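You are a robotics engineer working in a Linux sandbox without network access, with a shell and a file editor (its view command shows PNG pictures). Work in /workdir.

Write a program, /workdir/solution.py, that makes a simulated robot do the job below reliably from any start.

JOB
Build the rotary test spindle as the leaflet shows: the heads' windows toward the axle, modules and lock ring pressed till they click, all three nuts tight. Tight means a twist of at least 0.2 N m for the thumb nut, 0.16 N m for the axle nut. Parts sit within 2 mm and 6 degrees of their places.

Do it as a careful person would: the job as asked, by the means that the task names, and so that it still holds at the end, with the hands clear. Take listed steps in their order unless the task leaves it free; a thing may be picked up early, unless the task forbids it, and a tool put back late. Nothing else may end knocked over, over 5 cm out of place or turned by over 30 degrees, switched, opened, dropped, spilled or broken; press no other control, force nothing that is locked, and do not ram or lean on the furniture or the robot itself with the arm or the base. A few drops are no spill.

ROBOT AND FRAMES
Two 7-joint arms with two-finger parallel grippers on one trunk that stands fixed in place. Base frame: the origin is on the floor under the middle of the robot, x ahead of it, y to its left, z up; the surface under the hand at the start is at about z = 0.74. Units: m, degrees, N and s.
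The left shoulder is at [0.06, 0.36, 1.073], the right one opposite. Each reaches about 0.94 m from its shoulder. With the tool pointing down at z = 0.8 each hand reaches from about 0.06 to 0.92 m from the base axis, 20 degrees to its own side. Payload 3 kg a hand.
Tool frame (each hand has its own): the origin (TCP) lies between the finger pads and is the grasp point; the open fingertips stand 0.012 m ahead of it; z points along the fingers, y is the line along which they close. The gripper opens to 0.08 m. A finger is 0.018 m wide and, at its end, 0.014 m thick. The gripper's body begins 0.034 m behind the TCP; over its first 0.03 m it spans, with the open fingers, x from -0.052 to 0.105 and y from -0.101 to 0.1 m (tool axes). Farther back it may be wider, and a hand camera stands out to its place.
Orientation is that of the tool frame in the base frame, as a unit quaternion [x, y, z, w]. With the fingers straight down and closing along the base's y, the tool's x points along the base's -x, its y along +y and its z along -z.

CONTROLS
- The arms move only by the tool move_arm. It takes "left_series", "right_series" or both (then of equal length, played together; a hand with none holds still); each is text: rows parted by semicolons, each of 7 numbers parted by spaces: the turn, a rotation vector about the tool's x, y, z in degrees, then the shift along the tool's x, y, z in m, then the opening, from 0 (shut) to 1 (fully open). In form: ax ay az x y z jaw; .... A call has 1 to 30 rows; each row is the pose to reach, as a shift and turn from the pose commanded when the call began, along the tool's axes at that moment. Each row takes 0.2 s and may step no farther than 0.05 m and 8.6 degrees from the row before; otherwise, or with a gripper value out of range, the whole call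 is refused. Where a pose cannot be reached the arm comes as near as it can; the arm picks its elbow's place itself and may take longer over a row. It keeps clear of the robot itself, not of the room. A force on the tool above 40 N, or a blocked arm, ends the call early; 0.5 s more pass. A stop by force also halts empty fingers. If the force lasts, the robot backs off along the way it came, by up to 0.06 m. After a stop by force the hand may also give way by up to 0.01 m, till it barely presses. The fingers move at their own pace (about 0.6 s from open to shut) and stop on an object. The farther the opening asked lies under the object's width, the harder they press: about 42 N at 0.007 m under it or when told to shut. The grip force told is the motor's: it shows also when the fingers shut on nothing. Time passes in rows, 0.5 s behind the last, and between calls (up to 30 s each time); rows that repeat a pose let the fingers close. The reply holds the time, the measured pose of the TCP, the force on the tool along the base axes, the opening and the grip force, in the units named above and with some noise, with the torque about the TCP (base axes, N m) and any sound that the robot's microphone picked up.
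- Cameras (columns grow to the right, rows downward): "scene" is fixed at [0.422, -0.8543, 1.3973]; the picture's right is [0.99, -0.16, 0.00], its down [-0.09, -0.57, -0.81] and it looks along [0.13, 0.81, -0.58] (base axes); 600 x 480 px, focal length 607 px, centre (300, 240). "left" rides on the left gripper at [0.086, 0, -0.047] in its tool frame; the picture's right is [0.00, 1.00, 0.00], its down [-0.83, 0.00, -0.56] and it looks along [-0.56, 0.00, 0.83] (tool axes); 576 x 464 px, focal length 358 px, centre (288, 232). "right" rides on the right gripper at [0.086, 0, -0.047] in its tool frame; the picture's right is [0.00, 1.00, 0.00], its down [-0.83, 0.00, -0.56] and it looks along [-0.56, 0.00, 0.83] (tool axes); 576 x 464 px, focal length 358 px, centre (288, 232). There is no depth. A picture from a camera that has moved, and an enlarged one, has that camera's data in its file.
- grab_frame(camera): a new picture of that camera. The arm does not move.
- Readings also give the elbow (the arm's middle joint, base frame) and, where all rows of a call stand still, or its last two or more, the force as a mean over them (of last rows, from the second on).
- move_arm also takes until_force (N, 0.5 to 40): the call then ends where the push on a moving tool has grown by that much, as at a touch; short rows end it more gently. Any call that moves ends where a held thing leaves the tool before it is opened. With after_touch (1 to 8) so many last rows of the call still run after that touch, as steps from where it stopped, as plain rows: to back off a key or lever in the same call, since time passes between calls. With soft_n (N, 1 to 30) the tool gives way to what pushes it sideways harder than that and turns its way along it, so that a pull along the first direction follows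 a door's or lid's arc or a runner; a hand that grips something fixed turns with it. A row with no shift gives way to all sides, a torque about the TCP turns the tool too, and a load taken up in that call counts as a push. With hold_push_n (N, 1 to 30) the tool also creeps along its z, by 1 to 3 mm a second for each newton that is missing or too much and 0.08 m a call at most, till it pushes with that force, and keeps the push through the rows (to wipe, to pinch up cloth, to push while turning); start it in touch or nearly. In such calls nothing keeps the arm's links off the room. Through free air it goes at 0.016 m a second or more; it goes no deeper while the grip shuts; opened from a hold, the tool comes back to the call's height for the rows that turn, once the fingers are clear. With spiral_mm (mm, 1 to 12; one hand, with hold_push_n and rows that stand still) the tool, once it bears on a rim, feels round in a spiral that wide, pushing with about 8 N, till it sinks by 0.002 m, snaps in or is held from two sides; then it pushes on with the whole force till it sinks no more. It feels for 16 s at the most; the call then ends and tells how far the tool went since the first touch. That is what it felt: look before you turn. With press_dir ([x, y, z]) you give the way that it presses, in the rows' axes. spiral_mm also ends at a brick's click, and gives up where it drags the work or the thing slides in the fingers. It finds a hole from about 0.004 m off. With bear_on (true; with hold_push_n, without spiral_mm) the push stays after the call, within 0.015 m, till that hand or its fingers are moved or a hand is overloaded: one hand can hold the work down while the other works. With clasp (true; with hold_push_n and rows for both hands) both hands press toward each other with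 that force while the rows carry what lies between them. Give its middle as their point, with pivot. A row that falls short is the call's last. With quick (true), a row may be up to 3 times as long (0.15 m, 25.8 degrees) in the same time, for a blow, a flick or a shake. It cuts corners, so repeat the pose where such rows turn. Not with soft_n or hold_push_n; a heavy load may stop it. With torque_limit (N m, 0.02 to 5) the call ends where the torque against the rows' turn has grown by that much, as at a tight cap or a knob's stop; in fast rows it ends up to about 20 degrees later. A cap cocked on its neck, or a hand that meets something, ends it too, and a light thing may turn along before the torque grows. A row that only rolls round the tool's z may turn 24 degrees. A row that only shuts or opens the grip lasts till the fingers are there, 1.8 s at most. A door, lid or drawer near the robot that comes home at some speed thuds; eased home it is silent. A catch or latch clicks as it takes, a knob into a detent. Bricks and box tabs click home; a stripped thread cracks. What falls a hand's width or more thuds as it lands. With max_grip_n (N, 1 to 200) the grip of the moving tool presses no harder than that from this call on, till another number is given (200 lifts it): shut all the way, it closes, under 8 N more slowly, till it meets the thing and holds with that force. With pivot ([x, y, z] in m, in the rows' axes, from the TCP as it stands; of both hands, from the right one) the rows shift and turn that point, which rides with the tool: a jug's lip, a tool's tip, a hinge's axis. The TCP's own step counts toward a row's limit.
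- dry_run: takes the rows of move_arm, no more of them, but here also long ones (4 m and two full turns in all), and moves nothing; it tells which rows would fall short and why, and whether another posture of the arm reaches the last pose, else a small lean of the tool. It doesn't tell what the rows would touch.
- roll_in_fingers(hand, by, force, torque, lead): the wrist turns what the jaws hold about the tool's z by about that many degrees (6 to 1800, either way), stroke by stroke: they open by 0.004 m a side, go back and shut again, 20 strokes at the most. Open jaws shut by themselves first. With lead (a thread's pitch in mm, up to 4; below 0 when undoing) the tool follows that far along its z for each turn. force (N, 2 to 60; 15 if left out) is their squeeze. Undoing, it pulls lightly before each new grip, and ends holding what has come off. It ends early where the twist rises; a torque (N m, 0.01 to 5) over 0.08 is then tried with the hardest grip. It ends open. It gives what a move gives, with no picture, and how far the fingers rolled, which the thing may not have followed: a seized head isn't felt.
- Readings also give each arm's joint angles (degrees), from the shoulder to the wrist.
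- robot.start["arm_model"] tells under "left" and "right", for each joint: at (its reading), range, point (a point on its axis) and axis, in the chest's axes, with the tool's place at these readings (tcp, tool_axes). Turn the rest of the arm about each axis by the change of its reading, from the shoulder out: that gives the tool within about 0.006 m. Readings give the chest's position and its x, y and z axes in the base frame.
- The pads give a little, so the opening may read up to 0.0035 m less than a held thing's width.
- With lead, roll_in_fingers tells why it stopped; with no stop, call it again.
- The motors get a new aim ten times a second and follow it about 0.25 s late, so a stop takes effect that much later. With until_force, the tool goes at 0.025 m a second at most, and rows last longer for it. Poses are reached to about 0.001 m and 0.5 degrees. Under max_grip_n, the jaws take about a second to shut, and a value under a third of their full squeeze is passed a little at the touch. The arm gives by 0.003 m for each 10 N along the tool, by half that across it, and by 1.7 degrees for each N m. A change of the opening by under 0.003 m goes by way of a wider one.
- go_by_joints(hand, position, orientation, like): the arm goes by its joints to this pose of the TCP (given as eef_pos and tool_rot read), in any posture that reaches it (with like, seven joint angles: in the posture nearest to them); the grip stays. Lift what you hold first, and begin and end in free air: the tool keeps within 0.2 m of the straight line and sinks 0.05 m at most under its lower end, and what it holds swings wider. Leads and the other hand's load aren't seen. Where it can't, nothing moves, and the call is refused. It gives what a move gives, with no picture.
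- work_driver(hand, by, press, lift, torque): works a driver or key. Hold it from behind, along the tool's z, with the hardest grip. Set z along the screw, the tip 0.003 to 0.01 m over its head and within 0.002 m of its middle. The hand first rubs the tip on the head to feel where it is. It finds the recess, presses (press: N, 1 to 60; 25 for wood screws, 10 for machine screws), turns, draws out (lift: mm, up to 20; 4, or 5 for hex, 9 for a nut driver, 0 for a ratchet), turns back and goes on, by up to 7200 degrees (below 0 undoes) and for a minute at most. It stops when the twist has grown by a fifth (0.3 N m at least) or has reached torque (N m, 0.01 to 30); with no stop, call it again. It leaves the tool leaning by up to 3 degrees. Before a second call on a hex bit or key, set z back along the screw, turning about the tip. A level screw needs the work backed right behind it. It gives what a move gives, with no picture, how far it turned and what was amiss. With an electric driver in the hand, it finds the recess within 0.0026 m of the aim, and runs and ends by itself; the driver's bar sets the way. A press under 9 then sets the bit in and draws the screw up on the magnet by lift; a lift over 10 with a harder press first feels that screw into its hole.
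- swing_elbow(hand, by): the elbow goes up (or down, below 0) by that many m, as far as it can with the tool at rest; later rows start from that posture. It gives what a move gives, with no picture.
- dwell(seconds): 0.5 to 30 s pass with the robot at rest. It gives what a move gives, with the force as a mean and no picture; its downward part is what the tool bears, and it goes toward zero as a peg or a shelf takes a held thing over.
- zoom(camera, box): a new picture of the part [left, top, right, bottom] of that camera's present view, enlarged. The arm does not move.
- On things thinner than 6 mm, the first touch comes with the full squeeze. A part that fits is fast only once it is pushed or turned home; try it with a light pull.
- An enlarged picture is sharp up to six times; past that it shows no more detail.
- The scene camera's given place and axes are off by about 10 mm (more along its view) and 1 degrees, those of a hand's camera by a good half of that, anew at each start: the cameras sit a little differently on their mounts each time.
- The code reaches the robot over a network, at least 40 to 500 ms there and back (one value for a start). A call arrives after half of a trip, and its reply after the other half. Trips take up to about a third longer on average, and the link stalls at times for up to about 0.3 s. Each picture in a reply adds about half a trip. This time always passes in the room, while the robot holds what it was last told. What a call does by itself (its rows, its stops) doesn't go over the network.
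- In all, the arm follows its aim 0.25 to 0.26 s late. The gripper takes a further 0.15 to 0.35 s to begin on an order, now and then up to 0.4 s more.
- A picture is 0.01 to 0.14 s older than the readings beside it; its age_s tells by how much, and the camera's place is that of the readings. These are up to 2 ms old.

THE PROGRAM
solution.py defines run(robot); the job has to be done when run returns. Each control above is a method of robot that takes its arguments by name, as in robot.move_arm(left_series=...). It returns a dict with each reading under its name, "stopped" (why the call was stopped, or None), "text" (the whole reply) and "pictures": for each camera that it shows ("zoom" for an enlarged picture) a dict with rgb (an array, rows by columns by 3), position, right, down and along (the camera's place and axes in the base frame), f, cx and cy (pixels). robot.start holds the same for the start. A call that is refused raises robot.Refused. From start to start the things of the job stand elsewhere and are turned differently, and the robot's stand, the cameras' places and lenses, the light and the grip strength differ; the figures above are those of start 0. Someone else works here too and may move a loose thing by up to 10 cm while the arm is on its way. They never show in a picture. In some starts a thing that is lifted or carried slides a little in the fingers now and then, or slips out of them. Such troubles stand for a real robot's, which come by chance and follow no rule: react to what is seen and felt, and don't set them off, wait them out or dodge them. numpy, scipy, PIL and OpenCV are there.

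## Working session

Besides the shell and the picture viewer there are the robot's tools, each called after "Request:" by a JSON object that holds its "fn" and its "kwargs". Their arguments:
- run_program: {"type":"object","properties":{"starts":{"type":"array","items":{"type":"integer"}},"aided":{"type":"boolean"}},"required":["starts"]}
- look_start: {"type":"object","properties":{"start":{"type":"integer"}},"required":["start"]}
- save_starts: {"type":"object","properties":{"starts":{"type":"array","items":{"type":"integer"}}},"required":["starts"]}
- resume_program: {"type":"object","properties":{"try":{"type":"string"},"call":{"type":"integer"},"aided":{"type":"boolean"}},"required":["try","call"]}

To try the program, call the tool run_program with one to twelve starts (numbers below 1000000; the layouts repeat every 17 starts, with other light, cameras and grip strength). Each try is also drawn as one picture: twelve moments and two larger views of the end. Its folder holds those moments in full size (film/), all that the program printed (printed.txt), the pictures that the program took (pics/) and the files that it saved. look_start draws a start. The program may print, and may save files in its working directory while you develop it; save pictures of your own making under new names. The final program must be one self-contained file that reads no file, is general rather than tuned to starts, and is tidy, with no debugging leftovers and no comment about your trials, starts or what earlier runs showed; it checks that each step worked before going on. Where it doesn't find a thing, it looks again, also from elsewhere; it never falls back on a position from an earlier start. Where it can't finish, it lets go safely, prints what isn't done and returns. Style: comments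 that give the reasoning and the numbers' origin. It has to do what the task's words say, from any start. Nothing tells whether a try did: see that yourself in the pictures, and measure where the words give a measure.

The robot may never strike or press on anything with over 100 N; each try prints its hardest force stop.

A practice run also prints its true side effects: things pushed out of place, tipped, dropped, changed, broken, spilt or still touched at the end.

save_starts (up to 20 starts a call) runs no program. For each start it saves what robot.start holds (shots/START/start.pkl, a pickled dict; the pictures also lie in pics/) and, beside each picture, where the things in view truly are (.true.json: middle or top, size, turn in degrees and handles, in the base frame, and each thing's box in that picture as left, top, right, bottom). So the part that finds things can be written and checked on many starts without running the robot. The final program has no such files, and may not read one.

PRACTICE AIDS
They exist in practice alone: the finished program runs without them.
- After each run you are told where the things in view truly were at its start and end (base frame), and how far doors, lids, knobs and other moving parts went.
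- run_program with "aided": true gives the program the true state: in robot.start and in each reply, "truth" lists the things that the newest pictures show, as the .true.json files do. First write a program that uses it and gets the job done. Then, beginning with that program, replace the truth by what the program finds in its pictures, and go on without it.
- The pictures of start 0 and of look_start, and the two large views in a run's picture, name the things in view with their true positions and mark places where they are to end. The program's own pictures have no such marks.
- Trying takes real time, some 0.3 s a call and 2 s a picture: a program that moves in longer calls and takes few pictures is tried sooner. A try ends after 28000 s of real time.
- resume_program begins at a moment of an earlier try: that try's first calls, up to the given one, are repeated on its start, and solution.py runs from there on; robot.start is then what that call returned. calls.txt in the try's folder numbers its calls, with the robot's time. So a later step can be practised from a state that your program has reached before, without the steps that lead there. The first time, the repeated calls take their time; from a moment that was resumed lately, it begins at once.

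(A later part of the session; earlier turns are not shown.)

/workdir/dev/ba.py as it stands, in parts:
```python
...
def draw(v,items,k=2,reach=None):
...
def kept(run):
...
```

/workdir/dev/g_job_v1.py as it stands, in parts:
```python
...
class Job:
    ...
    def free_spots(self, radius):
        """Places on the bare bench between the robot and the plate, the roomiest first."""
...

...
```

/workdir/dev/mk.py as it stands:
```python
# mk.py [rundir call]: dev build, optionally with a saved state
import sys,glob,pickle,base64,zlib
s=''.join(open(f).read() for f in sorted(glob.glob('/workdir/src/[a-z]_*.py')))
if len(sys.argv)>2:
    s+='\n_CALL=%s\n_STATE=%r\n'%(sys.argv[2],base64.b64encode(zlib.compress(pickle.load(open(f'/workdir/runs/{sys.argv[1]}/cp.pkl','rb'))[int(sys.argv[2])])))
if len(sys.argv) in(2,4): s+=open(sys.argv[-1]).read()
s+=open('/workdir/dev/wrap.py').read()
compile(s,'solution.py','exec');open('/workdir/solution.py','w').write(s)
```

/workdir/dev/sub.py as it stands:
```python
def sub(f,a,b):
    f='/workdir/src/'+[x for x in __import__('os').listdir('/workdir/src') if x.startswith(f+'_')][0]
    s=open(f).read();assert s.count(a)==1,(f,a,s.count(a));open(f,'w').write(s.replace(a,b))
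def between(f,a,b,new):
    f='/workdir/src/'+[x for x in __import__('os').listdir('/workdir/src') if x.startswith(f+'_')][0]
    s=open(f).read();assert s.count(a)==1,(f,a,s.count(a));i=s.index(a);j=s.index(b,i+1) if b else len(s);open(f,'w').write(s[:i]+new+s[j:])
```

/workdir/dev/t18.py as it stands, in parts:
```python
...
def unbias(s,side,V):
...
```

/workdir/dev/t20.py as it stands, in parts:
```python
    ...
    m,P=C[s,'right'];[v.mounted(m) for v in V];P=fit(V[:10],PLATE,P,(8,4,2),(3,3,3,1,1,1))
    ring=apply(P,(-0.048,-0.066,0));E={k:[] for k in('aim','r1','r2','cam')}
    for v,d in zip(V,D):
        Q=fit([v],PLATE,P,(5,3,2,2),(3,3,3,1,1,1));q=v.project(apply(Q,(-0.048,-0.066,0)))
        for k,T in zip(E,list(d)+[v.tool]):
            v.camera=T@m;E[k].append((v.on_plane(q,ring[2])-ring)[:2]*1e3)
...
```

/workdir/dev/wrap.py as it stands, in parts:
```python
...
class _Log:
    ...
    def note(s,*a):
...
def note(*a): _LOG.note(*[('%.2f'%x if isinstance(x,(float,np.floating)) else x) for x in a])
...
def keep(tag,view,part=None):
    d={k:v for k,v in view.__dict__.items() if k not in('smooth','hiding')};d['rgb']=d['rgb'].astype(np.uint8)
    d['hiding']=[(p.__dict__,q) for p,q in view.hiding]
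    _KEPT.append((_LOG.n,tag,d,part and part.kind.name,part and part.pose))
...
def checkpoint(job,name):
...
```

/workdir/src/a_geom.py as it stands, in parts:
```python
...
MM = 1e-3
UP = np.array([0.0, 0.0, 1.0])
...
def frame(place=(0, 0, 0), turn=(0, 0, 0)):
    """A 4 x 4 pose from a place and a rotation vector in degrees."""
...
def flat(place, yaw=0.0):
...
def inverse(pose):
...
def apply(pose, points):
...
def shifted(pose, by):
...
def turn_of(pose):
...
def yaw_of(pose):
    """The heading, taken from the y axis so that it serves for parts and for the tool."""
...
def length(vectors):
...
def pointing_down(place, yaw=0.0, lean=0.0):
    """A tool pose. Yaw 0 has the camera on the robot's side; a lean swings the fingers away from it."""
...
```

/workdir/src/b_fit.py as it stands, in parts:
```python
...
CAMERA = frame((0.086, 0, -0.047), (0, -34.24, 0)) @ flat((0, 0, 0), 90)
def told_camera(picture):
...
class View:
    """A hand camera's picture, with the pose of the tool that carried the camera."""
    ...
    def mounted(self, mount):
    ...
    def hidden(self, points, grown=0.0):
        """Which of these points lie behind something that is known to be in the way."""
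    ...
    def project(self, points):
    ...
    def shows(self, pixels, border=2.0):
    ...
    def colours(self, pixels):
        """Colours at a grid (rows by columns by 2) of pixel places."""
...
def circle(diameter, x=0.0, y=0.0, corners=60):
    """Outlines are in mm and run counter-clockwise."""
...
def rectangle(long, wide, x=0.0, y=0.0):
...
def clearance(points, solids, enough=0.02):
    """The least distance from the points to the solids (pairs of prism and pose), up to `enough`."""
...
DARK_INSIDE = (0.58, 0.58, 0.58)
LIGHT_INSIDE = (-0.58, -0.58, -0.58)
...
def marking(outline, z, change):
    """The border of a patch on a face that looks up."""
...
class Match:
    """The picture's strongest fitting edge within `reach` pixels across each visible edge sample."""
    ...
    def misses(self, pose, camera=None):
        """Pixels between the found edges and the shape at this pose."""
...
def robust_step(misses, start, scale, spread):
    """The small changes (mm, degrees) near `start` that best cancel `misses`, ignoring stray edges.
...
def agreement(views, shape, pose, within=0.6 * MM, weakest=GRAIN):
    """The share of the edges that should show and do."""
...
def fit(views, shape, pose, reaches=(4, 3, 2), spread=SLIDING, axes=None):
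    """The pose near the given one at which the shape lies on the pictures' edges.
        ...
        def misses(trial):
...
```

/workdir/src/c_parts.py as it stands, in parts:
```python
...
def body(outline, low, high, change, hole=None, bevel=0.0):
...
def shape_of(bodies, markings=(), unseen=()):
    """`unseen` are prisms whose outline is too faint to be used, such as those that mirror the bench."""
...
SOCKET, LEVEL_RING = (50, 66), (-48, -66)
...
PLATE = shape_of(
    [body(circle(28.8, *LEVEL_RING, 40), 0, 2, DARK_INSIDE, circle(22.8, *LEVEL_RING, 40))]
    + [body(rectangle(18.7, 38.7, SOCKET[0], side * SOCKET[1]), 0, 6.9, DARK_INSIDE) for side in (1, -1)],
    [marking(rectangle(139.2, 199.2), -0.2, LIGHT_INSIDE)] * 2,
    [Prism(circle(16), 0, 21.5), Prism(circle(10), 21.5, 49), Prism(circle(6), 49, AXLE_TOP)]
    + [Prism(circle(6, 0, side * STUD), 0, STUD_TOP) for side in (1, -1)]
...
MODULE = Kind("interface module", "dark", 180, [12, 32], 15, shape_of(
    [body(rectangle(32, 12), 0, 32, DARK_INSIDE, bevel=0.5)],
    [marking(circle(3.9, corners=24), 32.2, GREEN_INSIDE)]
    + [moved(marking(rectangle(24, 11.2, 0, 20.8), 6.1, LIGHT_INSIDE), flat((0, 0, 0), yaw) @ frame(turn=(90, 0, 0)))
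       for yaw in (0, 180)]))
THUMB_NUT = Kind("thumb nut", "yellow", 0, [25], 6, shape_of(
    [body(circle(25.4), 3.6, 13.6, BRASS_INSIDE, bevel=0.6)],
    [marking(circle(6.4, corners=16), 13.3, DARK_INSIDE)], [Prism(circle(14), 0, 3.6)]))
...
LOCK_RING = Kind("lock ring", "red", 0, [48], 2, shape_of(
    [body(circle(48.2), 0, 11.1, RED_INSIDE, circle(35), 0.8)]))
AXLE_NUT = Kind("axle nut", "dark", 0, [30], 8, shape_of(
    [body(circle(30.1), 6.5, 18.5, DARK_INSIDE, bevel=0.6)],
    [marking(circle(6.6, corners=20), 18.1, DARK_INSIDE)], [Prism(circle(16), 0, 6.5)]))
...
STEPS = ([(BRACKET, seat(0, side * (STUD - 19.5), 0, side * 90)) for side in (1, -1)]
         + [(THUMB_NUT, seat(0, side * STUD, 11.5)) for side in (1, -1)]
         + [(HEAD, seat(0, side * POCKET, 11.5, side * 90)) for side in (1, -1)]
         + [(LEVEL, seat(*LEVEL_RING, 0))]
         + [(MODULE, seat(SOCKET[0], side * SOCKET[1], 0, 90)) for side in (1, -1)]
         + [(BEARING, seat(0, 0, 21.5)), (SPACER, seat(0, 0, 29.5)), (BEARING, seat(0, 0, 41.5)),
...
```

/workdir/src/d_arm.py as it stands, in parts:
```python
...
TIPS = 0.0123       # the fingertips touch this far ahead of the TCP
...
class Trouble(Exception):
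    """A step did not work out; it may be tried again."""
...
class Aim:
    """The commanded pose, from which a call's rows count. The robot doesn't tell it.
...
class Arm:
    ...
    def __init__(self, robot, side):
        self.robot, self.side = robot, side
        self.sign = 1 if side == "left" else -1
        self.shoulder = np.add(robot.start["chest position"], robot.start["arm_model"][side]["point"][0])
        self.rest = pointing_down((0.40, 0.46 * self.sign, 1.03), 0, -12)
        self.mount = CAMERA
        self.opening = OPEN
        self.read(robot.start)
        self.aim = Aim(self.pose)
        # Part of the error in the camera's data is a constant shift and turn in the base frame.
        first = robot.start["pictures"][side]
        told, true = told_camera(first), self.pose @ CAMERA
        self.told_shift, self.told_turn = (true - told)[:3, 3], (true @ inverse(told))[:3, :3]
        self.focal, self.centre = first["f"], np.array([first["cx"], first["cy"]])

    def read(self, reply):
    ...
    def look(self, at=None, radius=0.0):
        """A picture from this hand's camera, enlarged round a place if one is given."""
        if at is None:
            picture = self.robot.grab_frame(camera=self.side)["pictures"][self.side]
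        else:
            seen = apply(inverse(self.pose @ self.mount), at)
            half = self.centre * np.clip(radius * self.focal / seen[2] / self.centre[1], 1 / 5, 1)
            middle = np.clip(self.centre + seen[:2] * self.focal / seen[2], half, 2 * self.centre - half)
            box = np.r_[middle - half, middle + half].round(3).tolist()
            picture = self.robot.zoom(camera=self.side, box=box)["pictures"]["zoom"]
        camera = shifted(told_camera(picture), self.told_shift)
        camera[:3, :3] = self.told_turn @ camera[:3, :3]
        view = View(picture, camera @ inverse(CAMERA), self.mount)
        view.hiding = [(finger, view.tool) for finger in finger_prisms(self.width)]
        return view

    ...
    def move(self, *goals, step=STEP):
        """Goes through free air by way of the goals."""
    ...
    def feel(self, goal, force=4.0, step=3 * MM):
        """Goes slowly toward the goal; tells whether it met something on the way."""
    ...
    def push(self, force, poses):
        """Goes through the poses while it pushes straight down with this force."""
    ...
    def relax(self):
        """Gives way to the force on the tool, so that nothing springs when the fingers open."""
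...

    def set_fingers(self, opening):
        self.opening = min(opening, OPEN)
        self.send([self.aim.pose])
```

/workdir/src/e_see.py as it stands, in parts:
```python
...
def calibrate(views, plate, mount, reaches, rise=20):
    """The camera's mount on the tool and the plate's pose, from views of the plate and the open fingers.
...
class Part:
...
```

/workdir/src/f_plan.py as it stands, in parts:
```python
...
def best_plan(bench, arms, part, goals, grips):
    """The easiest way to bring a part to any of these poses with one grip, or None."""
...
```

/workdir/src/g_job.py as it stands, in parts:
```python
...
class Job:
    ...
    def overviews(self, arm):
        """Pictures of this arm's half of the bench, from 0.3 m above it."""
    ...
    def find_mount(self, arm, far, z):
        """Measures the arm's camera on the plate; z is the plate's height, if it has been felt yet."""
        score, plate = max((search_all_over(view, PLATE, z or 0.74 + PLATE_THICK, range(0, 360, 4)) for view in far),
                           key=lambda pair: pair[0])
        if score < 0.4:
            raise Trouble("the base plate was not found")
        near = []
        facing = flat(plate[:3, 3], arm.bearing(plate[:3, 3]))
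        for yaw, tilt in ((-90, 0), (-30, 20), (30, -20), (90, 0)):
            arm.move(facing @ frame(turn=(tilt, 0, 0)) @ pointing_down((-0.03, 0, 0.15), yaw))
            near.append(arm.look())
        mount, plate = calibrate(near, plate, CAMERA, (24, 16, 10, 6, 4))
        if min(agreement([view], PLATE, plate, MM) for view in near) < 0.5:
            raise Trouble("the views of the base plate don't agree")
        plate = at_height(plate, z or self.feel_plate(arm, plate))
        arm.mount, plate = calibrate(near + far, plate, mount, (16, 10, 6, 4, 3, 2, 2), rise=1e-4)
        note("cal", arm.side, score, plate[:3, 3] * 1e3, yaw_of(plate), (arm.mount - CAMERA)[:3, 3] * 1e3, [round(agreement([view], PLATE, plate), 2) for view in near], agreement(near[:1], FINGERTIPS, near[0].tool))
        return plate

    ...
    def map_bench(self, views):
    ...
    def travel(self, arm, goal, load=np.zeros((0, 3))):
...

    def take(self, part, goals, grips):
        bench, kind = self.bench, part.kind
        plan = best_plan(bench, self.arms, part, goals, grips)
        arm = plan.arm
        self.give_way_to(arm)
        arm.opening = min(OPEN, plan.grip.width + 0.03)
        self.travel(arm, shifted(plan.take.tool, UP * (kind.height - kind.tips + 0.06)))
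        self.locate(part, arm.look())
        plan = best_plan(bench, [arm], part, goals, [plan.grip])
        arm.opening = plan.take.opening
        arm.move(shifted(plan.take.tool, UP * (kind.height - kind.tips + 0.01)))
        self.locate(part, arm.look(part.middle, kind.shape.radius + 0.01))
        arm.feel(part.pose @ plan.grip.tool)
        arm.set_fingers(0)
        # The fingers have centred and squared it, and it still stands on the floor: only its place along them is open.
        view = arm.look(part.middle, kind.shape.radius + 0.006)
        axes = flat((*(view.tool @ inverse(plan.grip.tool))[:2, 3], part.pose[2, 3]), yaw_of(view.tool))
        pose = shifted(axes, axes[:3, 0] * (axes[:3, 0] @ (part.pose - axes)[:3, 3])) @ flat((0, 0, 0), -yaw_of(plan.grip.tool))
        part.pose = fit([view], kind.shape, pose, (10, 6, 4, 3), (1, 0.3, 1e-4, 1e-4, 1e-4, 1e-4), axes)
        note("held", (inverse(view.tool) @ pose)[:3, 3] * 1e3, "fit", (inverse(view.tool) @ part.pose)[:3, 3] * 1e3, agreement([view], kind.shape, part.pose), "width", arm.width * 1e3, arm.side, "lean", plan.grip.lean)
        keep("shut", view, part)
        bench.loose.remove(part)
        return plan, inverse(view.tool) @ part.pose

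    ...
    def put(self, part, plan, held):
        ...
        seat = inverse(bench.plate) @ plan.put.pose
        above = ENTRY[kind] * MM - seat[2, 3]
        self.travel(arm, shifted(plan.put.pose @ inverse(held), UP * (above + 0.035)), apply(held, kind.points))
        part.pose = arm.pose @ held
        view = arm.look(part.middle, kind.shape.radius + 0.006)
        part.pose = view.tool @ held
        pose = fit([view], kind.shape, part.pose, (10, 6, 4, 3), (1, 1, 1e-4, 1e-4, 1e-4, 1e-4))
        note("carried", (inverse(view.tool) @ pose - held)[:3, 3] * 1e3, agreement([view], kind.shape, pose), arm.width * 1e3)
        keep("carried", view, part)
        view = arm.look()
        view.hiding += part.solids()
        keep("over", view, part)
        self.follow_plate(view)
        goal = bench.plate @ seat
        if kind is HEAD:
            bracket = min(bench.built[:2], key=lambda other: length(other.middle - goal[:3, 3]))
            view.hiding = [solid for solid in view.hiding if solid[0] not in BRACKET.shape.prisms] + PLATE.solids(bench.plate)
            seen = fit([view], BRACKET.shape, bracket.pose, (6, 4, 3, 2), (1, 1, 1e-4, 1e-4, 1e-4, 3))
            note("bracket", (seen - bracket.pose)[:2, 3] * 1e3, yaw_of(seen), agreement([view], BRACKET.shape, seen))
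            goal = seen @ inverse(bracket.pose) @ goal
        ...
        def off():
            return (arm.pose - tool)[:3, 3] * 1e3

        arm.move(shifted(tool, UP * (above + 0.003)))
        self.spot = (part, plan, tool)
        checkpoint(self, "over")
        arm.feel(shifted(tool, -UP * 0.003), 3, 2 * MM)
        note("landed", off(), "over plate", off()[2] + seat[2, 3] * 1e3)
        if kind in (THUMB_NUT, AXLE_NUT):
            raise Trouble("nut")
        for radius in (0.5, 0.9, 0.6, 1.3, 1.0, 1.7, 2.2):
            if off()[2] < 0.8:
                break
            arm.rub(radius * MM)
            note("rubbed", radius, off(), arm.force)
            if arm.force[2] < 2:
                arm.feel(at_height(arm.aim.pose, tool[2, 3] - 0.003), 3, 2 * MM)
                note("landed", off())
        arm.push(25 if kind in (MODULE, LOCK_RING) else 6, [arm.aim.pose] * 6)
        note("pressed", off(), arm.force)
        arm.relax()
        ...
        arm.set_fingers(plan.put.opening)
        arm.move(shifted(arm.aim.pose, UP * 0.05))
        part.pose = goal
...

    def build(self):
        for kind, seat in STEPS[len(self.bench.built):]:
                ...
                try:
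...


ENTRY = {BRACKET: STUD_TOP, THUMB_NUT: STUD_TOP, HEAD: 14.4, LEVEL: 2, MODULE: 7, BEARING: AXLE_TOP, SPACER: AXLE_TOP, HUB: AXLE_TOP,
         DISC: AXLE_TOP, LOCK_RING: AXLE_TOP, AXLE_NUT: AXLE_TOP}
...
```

View /workdir/v/a.jpg

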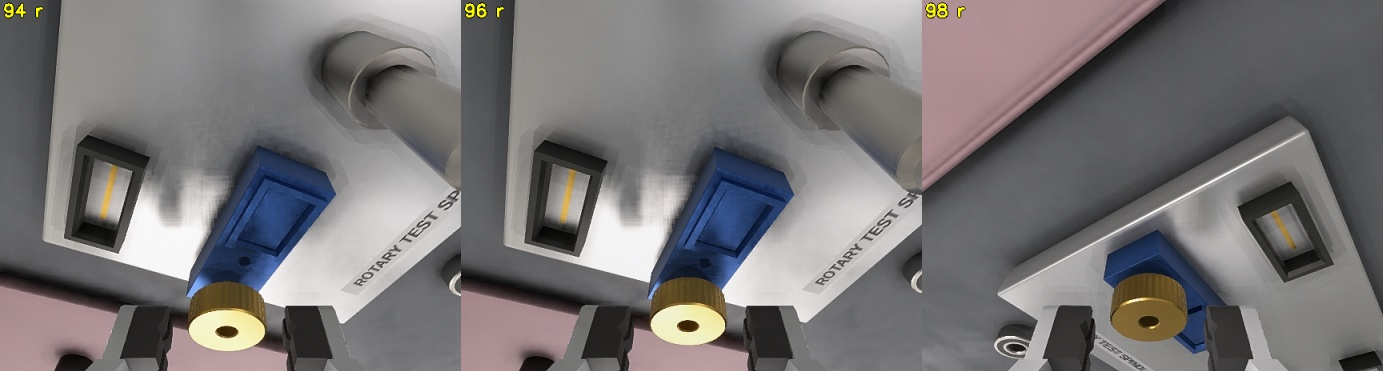

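```bash
cd /workdir && sed -i 's/told=View(st\[.pictures.\]\[side\],CAMERA).tool@CAMERA/told=told_camera(st["pictures"][side])/' dev/t18.py && cat > dev/t23.py <<'EOF'
__name__='x';exec(open('/workdir/dev/t18.py').read())
C=pickle.load(open('dev/cal12c.pkl','rb'));ims=[];ims2=[]
for s in(0,1,2,7):
    Ks=kept(f'012_start{s}')
    for side in('left','right'):
        A=[(tag.split(),v) for n,tag,v,k,p in Ks if tag.split()[0]==side];unbias(s,side,[v for t,v in A])
        m,P=C[s,side];P=flat(P[:3,3].round(2)*(1,1,0)+(0,0,.756));rows=[]
        for t,v in A:
            if t[1] not in('near','low'): continue
            v.mounted(m)
            for n,h,L in(((1,0),70,100),((-1,0),70,100),((0,1),100,70),((0,-1),100,70)):
                n=np.r_[n,0];tn=np.cross(UP,n);eye=apply(inverse(P),v.camera[:3,3])*1e3;ang=np.degrees(np.arctan2(eye@n-h,eye[2]))
                d=np.arange(-4,4,0.04);a=np.arange(-L+8,L-8,2.)
                pts=apply(P,((h+d)[None,:,None]*n+a[:,None,None]*tn)*MM);q=v.project(pts);ok=v.shows(q).all(1)&~v.hidden(pts[:,100],0.004)&(length(pts[:,100]-v.camera[:3,3])<0.2)
                if ok.sum()>10: rows.append((ang,np.median(v.colours(q)[ok],0)))
        im=np.zeros((420,200,3),np.uint8)
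        for ang,r in rows: k=int((ang+70)*3);im[max(k-2,0):k+3]=r[:,::-1]
        im[::3,100]=(0,0,255);im[210,::3]=(0,255,0);ims.append(im)
        v=[v for t,v in A if t[1]=='low'][1];im=draw(v,[(PLATE,P)],3);q=(v.project(apply(P,(-.048,-.066,0)))*3).astype(int);ims2.append(cv2.getRectSubPix(im,(400,330),tuple(map(float,q))))
cv2.imwrite('v/a.jpg',np.vstack([np.hstack(ims),np.hstack(ims2[:4]),np.hstack(ims2[4:])]))
EOF
python3 dev/t23.py
```

```text
(no output)
```

View /workdir/v/a.jpg

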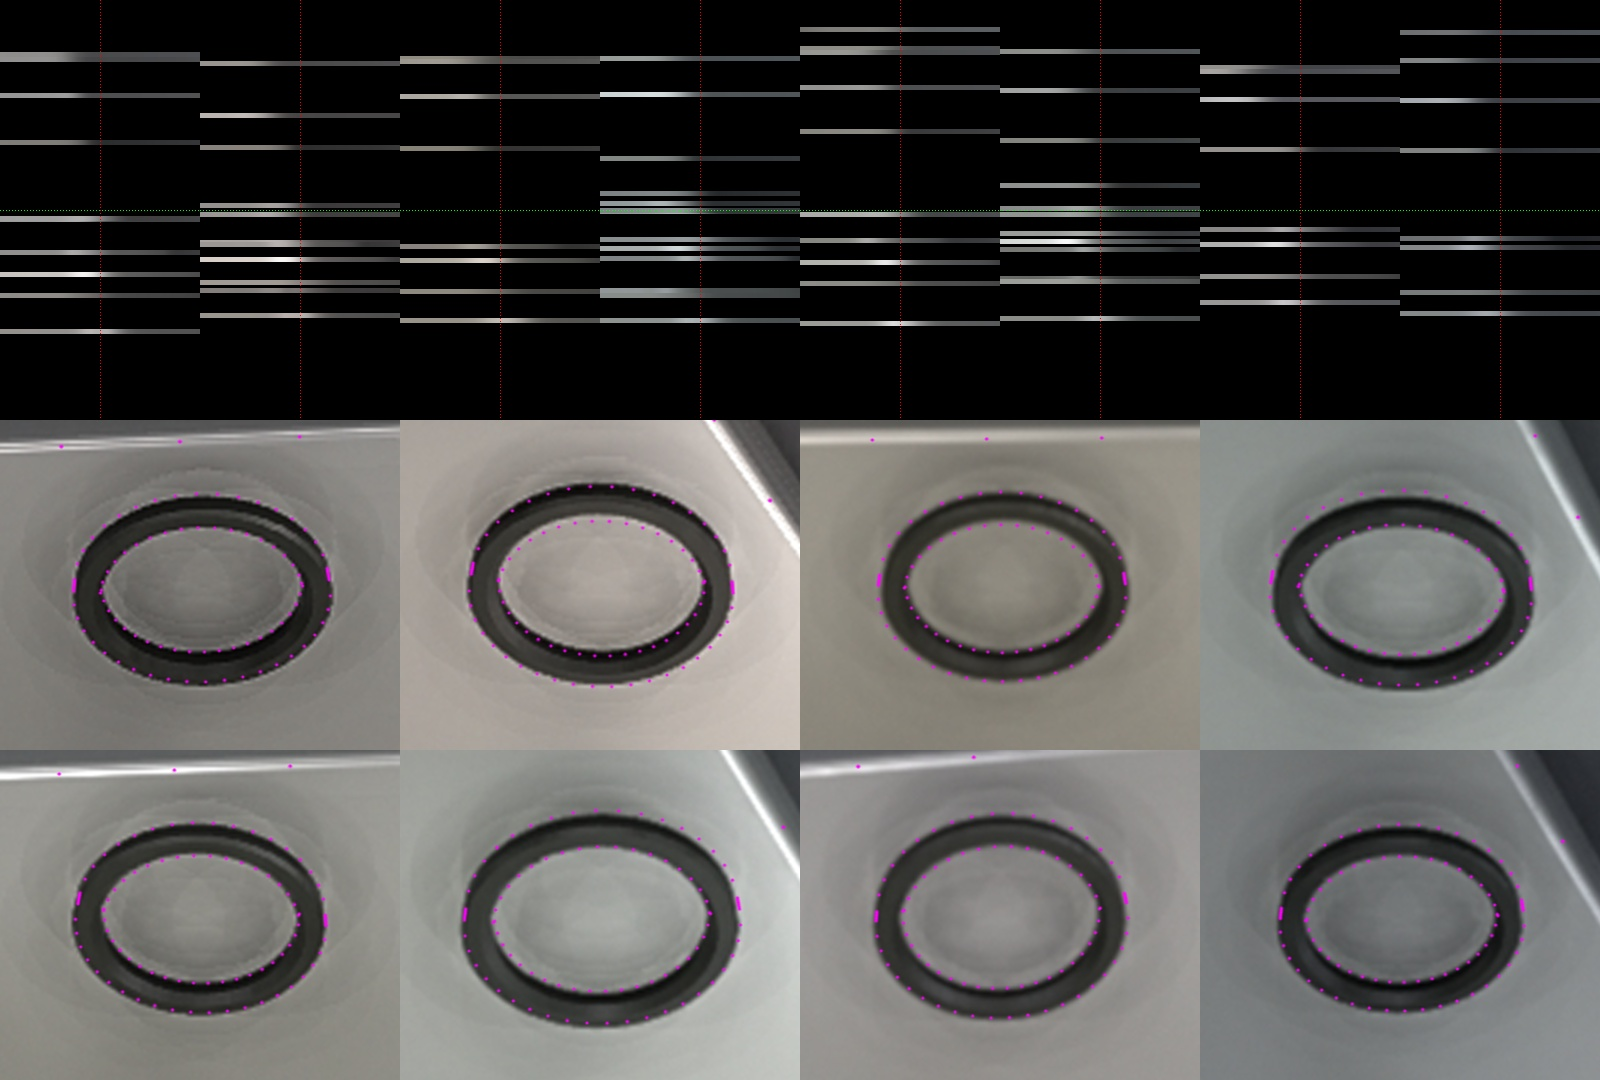

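```bash
cd /workdir && cat > dev/t24.py <<'EOF'
__name__='x';exec(open('/workdir/dev/t18.py').read())
C=pickle.load(open('dev/cal12c.pkl','rb'));D={}
for s in(0,1,2,7):
    Ks=kept(f'012_start{s}')
    for side in('left','right'):
        A=[(tag.split(),v) for n,tag,v,k,p in Ks if tag.split()[0]==side];unbias(s,side,[v for t,v in A])
        D[s,side]=[v for t,v in A if t[1] in('far','near','low')]
UN=PLATE.prisms[3:]
def mk(p):
    return shape_of([body(circle(p[2], p[5],p[6], 40), p[13], p[4], DARK_INSIDE, circle(p[3], p[5],p[6], 40))]
    + [body(rectangle(p[7], p[8], p[9], side * p[10]), p[12], p[11], DARK_INSIDE) for side in (1, -1)],
    [marking(rectangle(140-2*p[0], 200-2*p[0]), -p[1], LIGHT_INSIDE)] * 2,UN)
p=np.array([.25,.8,28.8,22.8,2,-48,-66,18.7,38.7,50,66,6.9,0,0.])
for it in range(3):
    PLATE=mk(p);J=np.stack([(mk(p+.01*e).edges[:,0]-PLATE.edges[:,0])/.01 for e in np.eye(len(p))]);Ms=[]
    for key,V in D.items():
        m,P=C[key];m,P=calibrate(V[:8],P,m,(6,4,3,2,2),1e-4);C[key]=m,P;T=flat(P[:3,3].round(2)*(1,1,0)+(0,0,.756))
        e=np.array([(fit([v.mounted(m)],PLATE,P)-T)[:2,3] for v in V])*1e3
        if it!=1: print(key,(P-T)[:2,3]*1e3,round(yaw_of(P),2),np.sqrt((e[4:8]**2).mean(0)),np.sqrt((e[8:]**2).mean(0)))
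        for v in V[4:]:
            Q=fit([v],PLATE,T);M=Match(v,PLATE,Q,3);idx=[np.argmin(length(PLATE.edges[:,0]-x)) for x in M.points];Ms.append((M,T,M.points.copy(),J[:,idx]))
    def res(d):
        o=[]
        for M,T,p0,j in Ms: M.points=p0+np.tensordot(d,j,1);o.append(M.misses(T))
        return np.concatenate(o)
    p=p+robust_step(res,np.zeros(len(p)),2,3);print(p.round(2))
EOF
python3 dev/t24.py
```

```text
(0, 'left') [ 0.039 -0.085] -0.01 [0.058 0.151] [0.06  0.144]
(0, 'right') [ 0.221 -0.319] 0.01 [0.295 0.332] [0.25 0.53]
(1, 'left') [-0.146  0.037] -0.02 [0.14  0.055] [0.283 0.214]
(1, 'right') [-0.109  0.423] 0.03 [0.228 0.475] [0.208 0.464]
(2, 'left') [-0.121 -0.017] 0.03 [0.151 0.102] [0.264 0.321]
(2, 'right') [-0.132 -0.023] 0.02 [0.216 0.193] [0.345 0.164]
(7, 'left') [-0.083  0.078] 0.08 [0.159 0.718] [0.391 0.687]
(7, 'right') [ 0.394 -0.175] -0.11 [0.527 0.437] [0.33  0.167]
[  0.19   0.82  28.74  22.8    2.09 -48.04 -65.98  18.67  38.67  49.99  65.99   6.76  -0.14   0.12]
[  0.19   0.83  28.74  22.8    2.09 -48.04 -65.98  18.67  38.67  49.99  65.99   6.75  -0.14   0.12]
(0, 'left') [ 0.08  -0.089] -0.02 [0.074 0.149] [0.102 0.131]
(0, 'right') [ 0.249 -0.336] 0.02 [0.317 0.334] [0.256 0.504]
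(1, 'left') [-0.108  0.029] -0.03 [0.098 0.039] [0.292 0.211]
(1, 'right') [-0.082  0.423] 0.04 [0.199 0.482] [0.189 0.439]
(2, 'left') [-0.088 -0.022] 0.03 [0.125 0.113] [0.299 0.335]
(2, 'right') [-0.105 -0.028] 0.03 [0.189 0.196] [0.316 0.155]
(7, 'left') [-0.048  0.073] 0.07 [0.128 0.704] [0.412 0.685]
(7, 'right') [ 0.419 -0.164] -0.11 [0.557 0.437] [0.315 0.165]
[  0.19   0.83  28.74  22.8    2.09 -48.04 -65.98  18.67  38.67  49.99  65.99   6.74  -0.14   0.12]
```

```bash
cd /workdir && sed -i "s/('aim','r1','r2','cam')/('aim','r1','r2','cam','mean')/; s/list(d)+\[v.tool\]/list(d)+[v.tool,(v.tool+d[1])\/2]/; /print(np.c_/d" dev/t20.py && python3 dev/t20.py
```

```text
1 aim rest [0.007 0.007] moving [0.37  0.361]
1 r1 rest [0.051 0.007] moving [0.184 0.141]
1 r2 rest [0.037 0.007] moving [0.219 0.129]
1 cam rest [0.006 0.007] moving [0.155 0.132]
1 mean rest [0.023 0.007] moving [0.086 0.105]
r1-r2 [0.137 0.151 0.17 ] r2-cam [0.151 0.195 0.203] aim-r2 [0.333 0.349 0.289]
7 aim rest [0.013 0.011] moving [0.499 0.255]
7 r1 rest [0.013 0.011] moving [0.189 0.116]
7 r2 rest [0.013 0.011] moving [0.25  0.146]
7 cam rest [0.012 0.01 ] moving [0.165 0.108]
7 mean rest [0.012 0.011] moving [0.124 0.085]
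r1-r2 [0.12  0.087 0.129] r2-cam [0.169 0.169 0.186] aim-r2 [0.332 0.314 0.376]
```

```bash
cd /workdir && sed -n '/over checkpoint 54/,/checkpoint 62/p' runs/015_start0/log.txt | sed 's/ q=\[[^]]*\]//' | cut -c1-260; python3 - <<'EOF'
exec(open('dev/sub.py').read())
sub('c','''[body(circle(28.8, *LEVEL_RING, 40), 0, 2, DARK_INSIDE''','''[body(circle(28.8, *LEVEL_RING, 40), 0.1, 2.1, DARK_INSIDE''')
sub('c','0, 6.9, DARK_INSIDE','-0.1, 6.8, DARK_INSIDE')
sub('c','marking(rectangle(139.2, 199.2), -0.2,','marking(rectangle(139.6, 199.6), -0.8,')
between('d','''        # Part of the error in the camera's data is a constant shift and turn''','''        self.focal, self.centre''','''        self.told_errors = []
        first = robot.start["pictures"][side]
''')
between('d','        camera = shifted(told_camera','        view.hiding','''        # The camera's data and the tool's reading differ by a constant shift and turn, and each has
        # 0.15 mm of noise of its own; once the constant is taken out, their mean is better than either.
        told, read = told_camera(picture), self.pose @ CAMERA
        self.told_errors.append(np.r_[(told - read)[:3, 3], turn_of(told @ inverse(read))])
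        half = (self.told_errors[-1] - np.median(self.told_errors, axis=0)) / 2
        camera = frame(read[:3, 3] + half[:3], half[3:]) @ shifted(read, -read[:3, 3])
        view = View(picture, camera @ inverse(CAMERA), self.mount)
''')
sub('d','''    def set_fingers(self''','''    def roll(self, by, torque):
        """Turns a nut stroke by stroke; tells how far, and whether the torque was reached."""
        reply = self.read(self.robot.roll_in_fingers(hand=self.side, by=by, lead=np.sign(by) * 1.0, torque=torque))
        self.aim, self.opening = Aim(self.pose), self.width
        return reply["fingers rolled"], "rose to the torque" in str(reply["stopped"])

    def set_fingers(self''')
sub('g','''        if kind in (THUMB_NUT, AXLE_NUT):
            raise Trouble("nut")
''','''        nut = kind in (THUMB_NUT, AXLE_NUT)
        caught = {THUMB_NUT: 7.8, AXLE_NUT: 9.3}.get(kind, 1.0)
''')
sub('g','off()[2] < 0.8','off()[2] < caught')
between('g','        arm.push(25 if','        arm.move(shifted(arm.aim.pose, UP * 0.05))','''        if nut:
            for _ in range(6):
                rolled, tight = arm.roll(900, 0.3)
                note("rolled", rolled, tight, off())
                arm.move(pointing_down(goal[:3, 3] + UP * (kind.tips + TIPS + 1.5 * MM), yaw_of(arm.pose)))
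                if tight:
                    break
        else:
            arm.push(25 if kind in (MODULE, LOCK_RING) else 6, [arm.aim.pose] * 6)
            note("pressed", off(), arm.force, arm.reply.get("heard"))
            arm.relax()
            note("relaxed", off(), arm.force)
            arm.set_fingers(plan.put.opening)
''')
sub('g','''    def take(self, part, goals, grips):
        bench, kind = self.bench, part.kind
        plan = best_plan(bench, self.arms, part, goals, grips)
        arm = plan.arm
''','''    def take(self, part, plan):
        bench, kind, arm = self.bench, part.kind, plan.arm
''')
sub('g','''        plan = best_plan(bench, [arm], part, goals, [plan.grip])
''','''        plan = best_plan(bench, [arm], part, [plan.put.pose], [plan.grip]) or plan
''')
between('g','    def build(self):','ENTRY = {','''    def free_spots(self, part):
        """Places on the bare bench before the robot, the roomiest first."""
        bench = self.bench
        spots = [np.array([x, y, bench.z]) for x in np.arange(0.40, 0.56, 0.02) for y in np.arange(-0.2, 0.21, 0.02)]
        solids = bench.solids(without=part)[:-1]
        room = [clearance(spot + UP * [[2 * MM], [8 * MM]], solids, part.kind.radius + 0.06) - 0.02 * abs(spot[1]) + 0.02 * spot[0] for spot in spots]
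        return [spots[index] for index in np.argsort(room)[::-1]]

    def direct_plan(self, part, seat):
        kind = part.kind
        goals = [self.bench.plate @ seat @ flat((0, 0, 0), yaw) for yaw in range(0, 360, kind.period or 15)]
        grips = [grip for grip in self.grips[kind] if grip.lean == 0 and grip.cost < 3.5]
        return best_plan(self.bench, self.arms, part, goals, grips)

    def stage(self, part, seat):
        for spot in self.free_spots(part)[:12:3]:
            goals = [flat(spot, yaw) for yaw in range(0, 360, 30)]
            goals = [goal for goal in goals if self.direct_plan(Part(part.kind, goal), seat)]
            plan = goals and best_plan(self.bench, self.arms, part, goals, self.grips[part.kind])
            if plan:
                break
        else:
            raise Trouble(f"there is no way to get at the {part.kind.name}")
        note("STAGE", spot)
        plan, held = self.take(part, plan)
        arm, tool = plan.arm, plan.put.pose @ inverse(held)
        self.travel(arm, shifted(tool, UP * 0.045), apply(held, part.kind.points))
        arm.feel(shifted(tool, -UP * 0.003), 3)
        arm.set_fingers(plan.put.opening)
        arm.move(shifted(arm.aim.pose, UP * 0.05))
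        part.pose = plan.put.pose
        self.bench.loose.append(part)

    def build(self):
        for kind, seat in STEPS[len(self.bench.built):]:
            checkpoint(self, kind.name)
            for attempt in range(4):
                plans = [(self.direct_plan(part, seat), part) for part in self.bench.loose if part.kind is kind]
                plan, part = min(plans, key=lambda pair: pair[0].cost if pair[0] else np.inf)
                try:
                    if plan:
                        self.put(part, *self.take(part, plan))
                        break
                    self.stage(part, seat)
                except Trouble as trouble:
                    note("TROUBLE", trouble)
                    self.map_bench([view for arm in self.arms for view in self.overviews(arm)])
            else:
                raise Trouble("gave up")


''')
sub('g','''        keep("carried", view, part)
''','''        keep("carried", view, part)
        if arm.width < 0.005:
            raise Trouble("dropped")
''')
sub('g','[round(agreement([view], PLATE, plate), 2) for view in near]','np.array([agreement([view], PLATE, plate) for view in near])')
EOF
python3 dev/mk.py
```

```text
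   # ===== over checkpoint 54
55 move_arm left=14:-0.004539 0.00542 0.0121 -0.071 -0.125 27.47 0 until_force=3 -> t=111.1 p=[659.7,53.6,776.4] yaw=-90.0 z=[0.2,0.0] F=[0.9,-1.5,-1.0] T=[-0.01,0.0,0.02] w=23.6 g=41.6 STOP stopped in row 11 (left hand): touch
   # landed [-0.09 -0.32  6.71] over plate 6.71
56 move_arm left=14:0 0 0 0 0 0 0 hold_push_n=4.0 press_dir=[-0.001, -0.005, 1.0] -> t=114.5 p=[660.0,53.5,769.9] yaw=-90.0 z=[0.3,-0.2] F=[1.4,-3.1,2.9] T=[-0.02,0.0,0.0] w=23.6 g=42.1  
   # rubbed 0.50 [ 0.21 -0.42  0.21] [ 1.4 -3.1  2.9]
57 move_arm left=6:0 0 0 0 0 0 0 hold_push_n=6 press_dir=[-0.001, -0.005, 1.0] -> t=116.3 p=[660.0,53.5,769.9] yaw=-90.0 z=[0.3,-0.2] F=[-0.5,-1.8,6.2] T=[0.04,0.07,0.02] w=23.6 g=42.2  
   # pressed [ 0.21 -0.42  0.21] [-0.5 -1.8  6.2]
58 move_arm left=3:0 0 0 0 0 0 0 -> t=117.6 p=[660.0,53.5,769.9] yaw=-90.0 z=[0.3,-0.2] F=[-0.9,-2.2,6.2] T=[0.03,0.05,0.01] w=23.6 g=42.3  
59 move_arm left=1:0 0 0 -0.328 -0.126 -1.861 0 -> t=118.3 p=[660.0,53.5,769.9] yaw=-90.0 z=[0.3,-0.2] F=[1.7,-1.1,4.6] T=[0.02,0.03,-0.02] w=23.6 g=41.8  
   # relaxed [ 0.21 -0.42  0.21] [ 1.7 -1.1  4.6]
60 move_arm left=1:0 0 0 0 0 0 0.425 -> t=119.6 p=[659.2,54.1,768.5] yaw=-90.0 z=[0.3,0.0] F=[0.9,1.1,2.2] T=[0.03,0.04,-0.04] w=33.3 g=0.0  
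61 move_arm left=2:0 -0 0 0.058 0.232 -50 0.425 -> t=120.6 p=[658.8,54.1,817.9] yaw=-90.0 z=[0.3,0.0] F=[0.2,0.4,-0.4] T=[0.01,0.03,0.0] w=33.7 g=0.0  
62 zoom camera=left box=[129.082, 183.366, 445.645, 438.375] ->   
   # built 0.58 [ 0.36 -0.07  0.78] 0.78
   # ===== head bracket checkpoint 62
```

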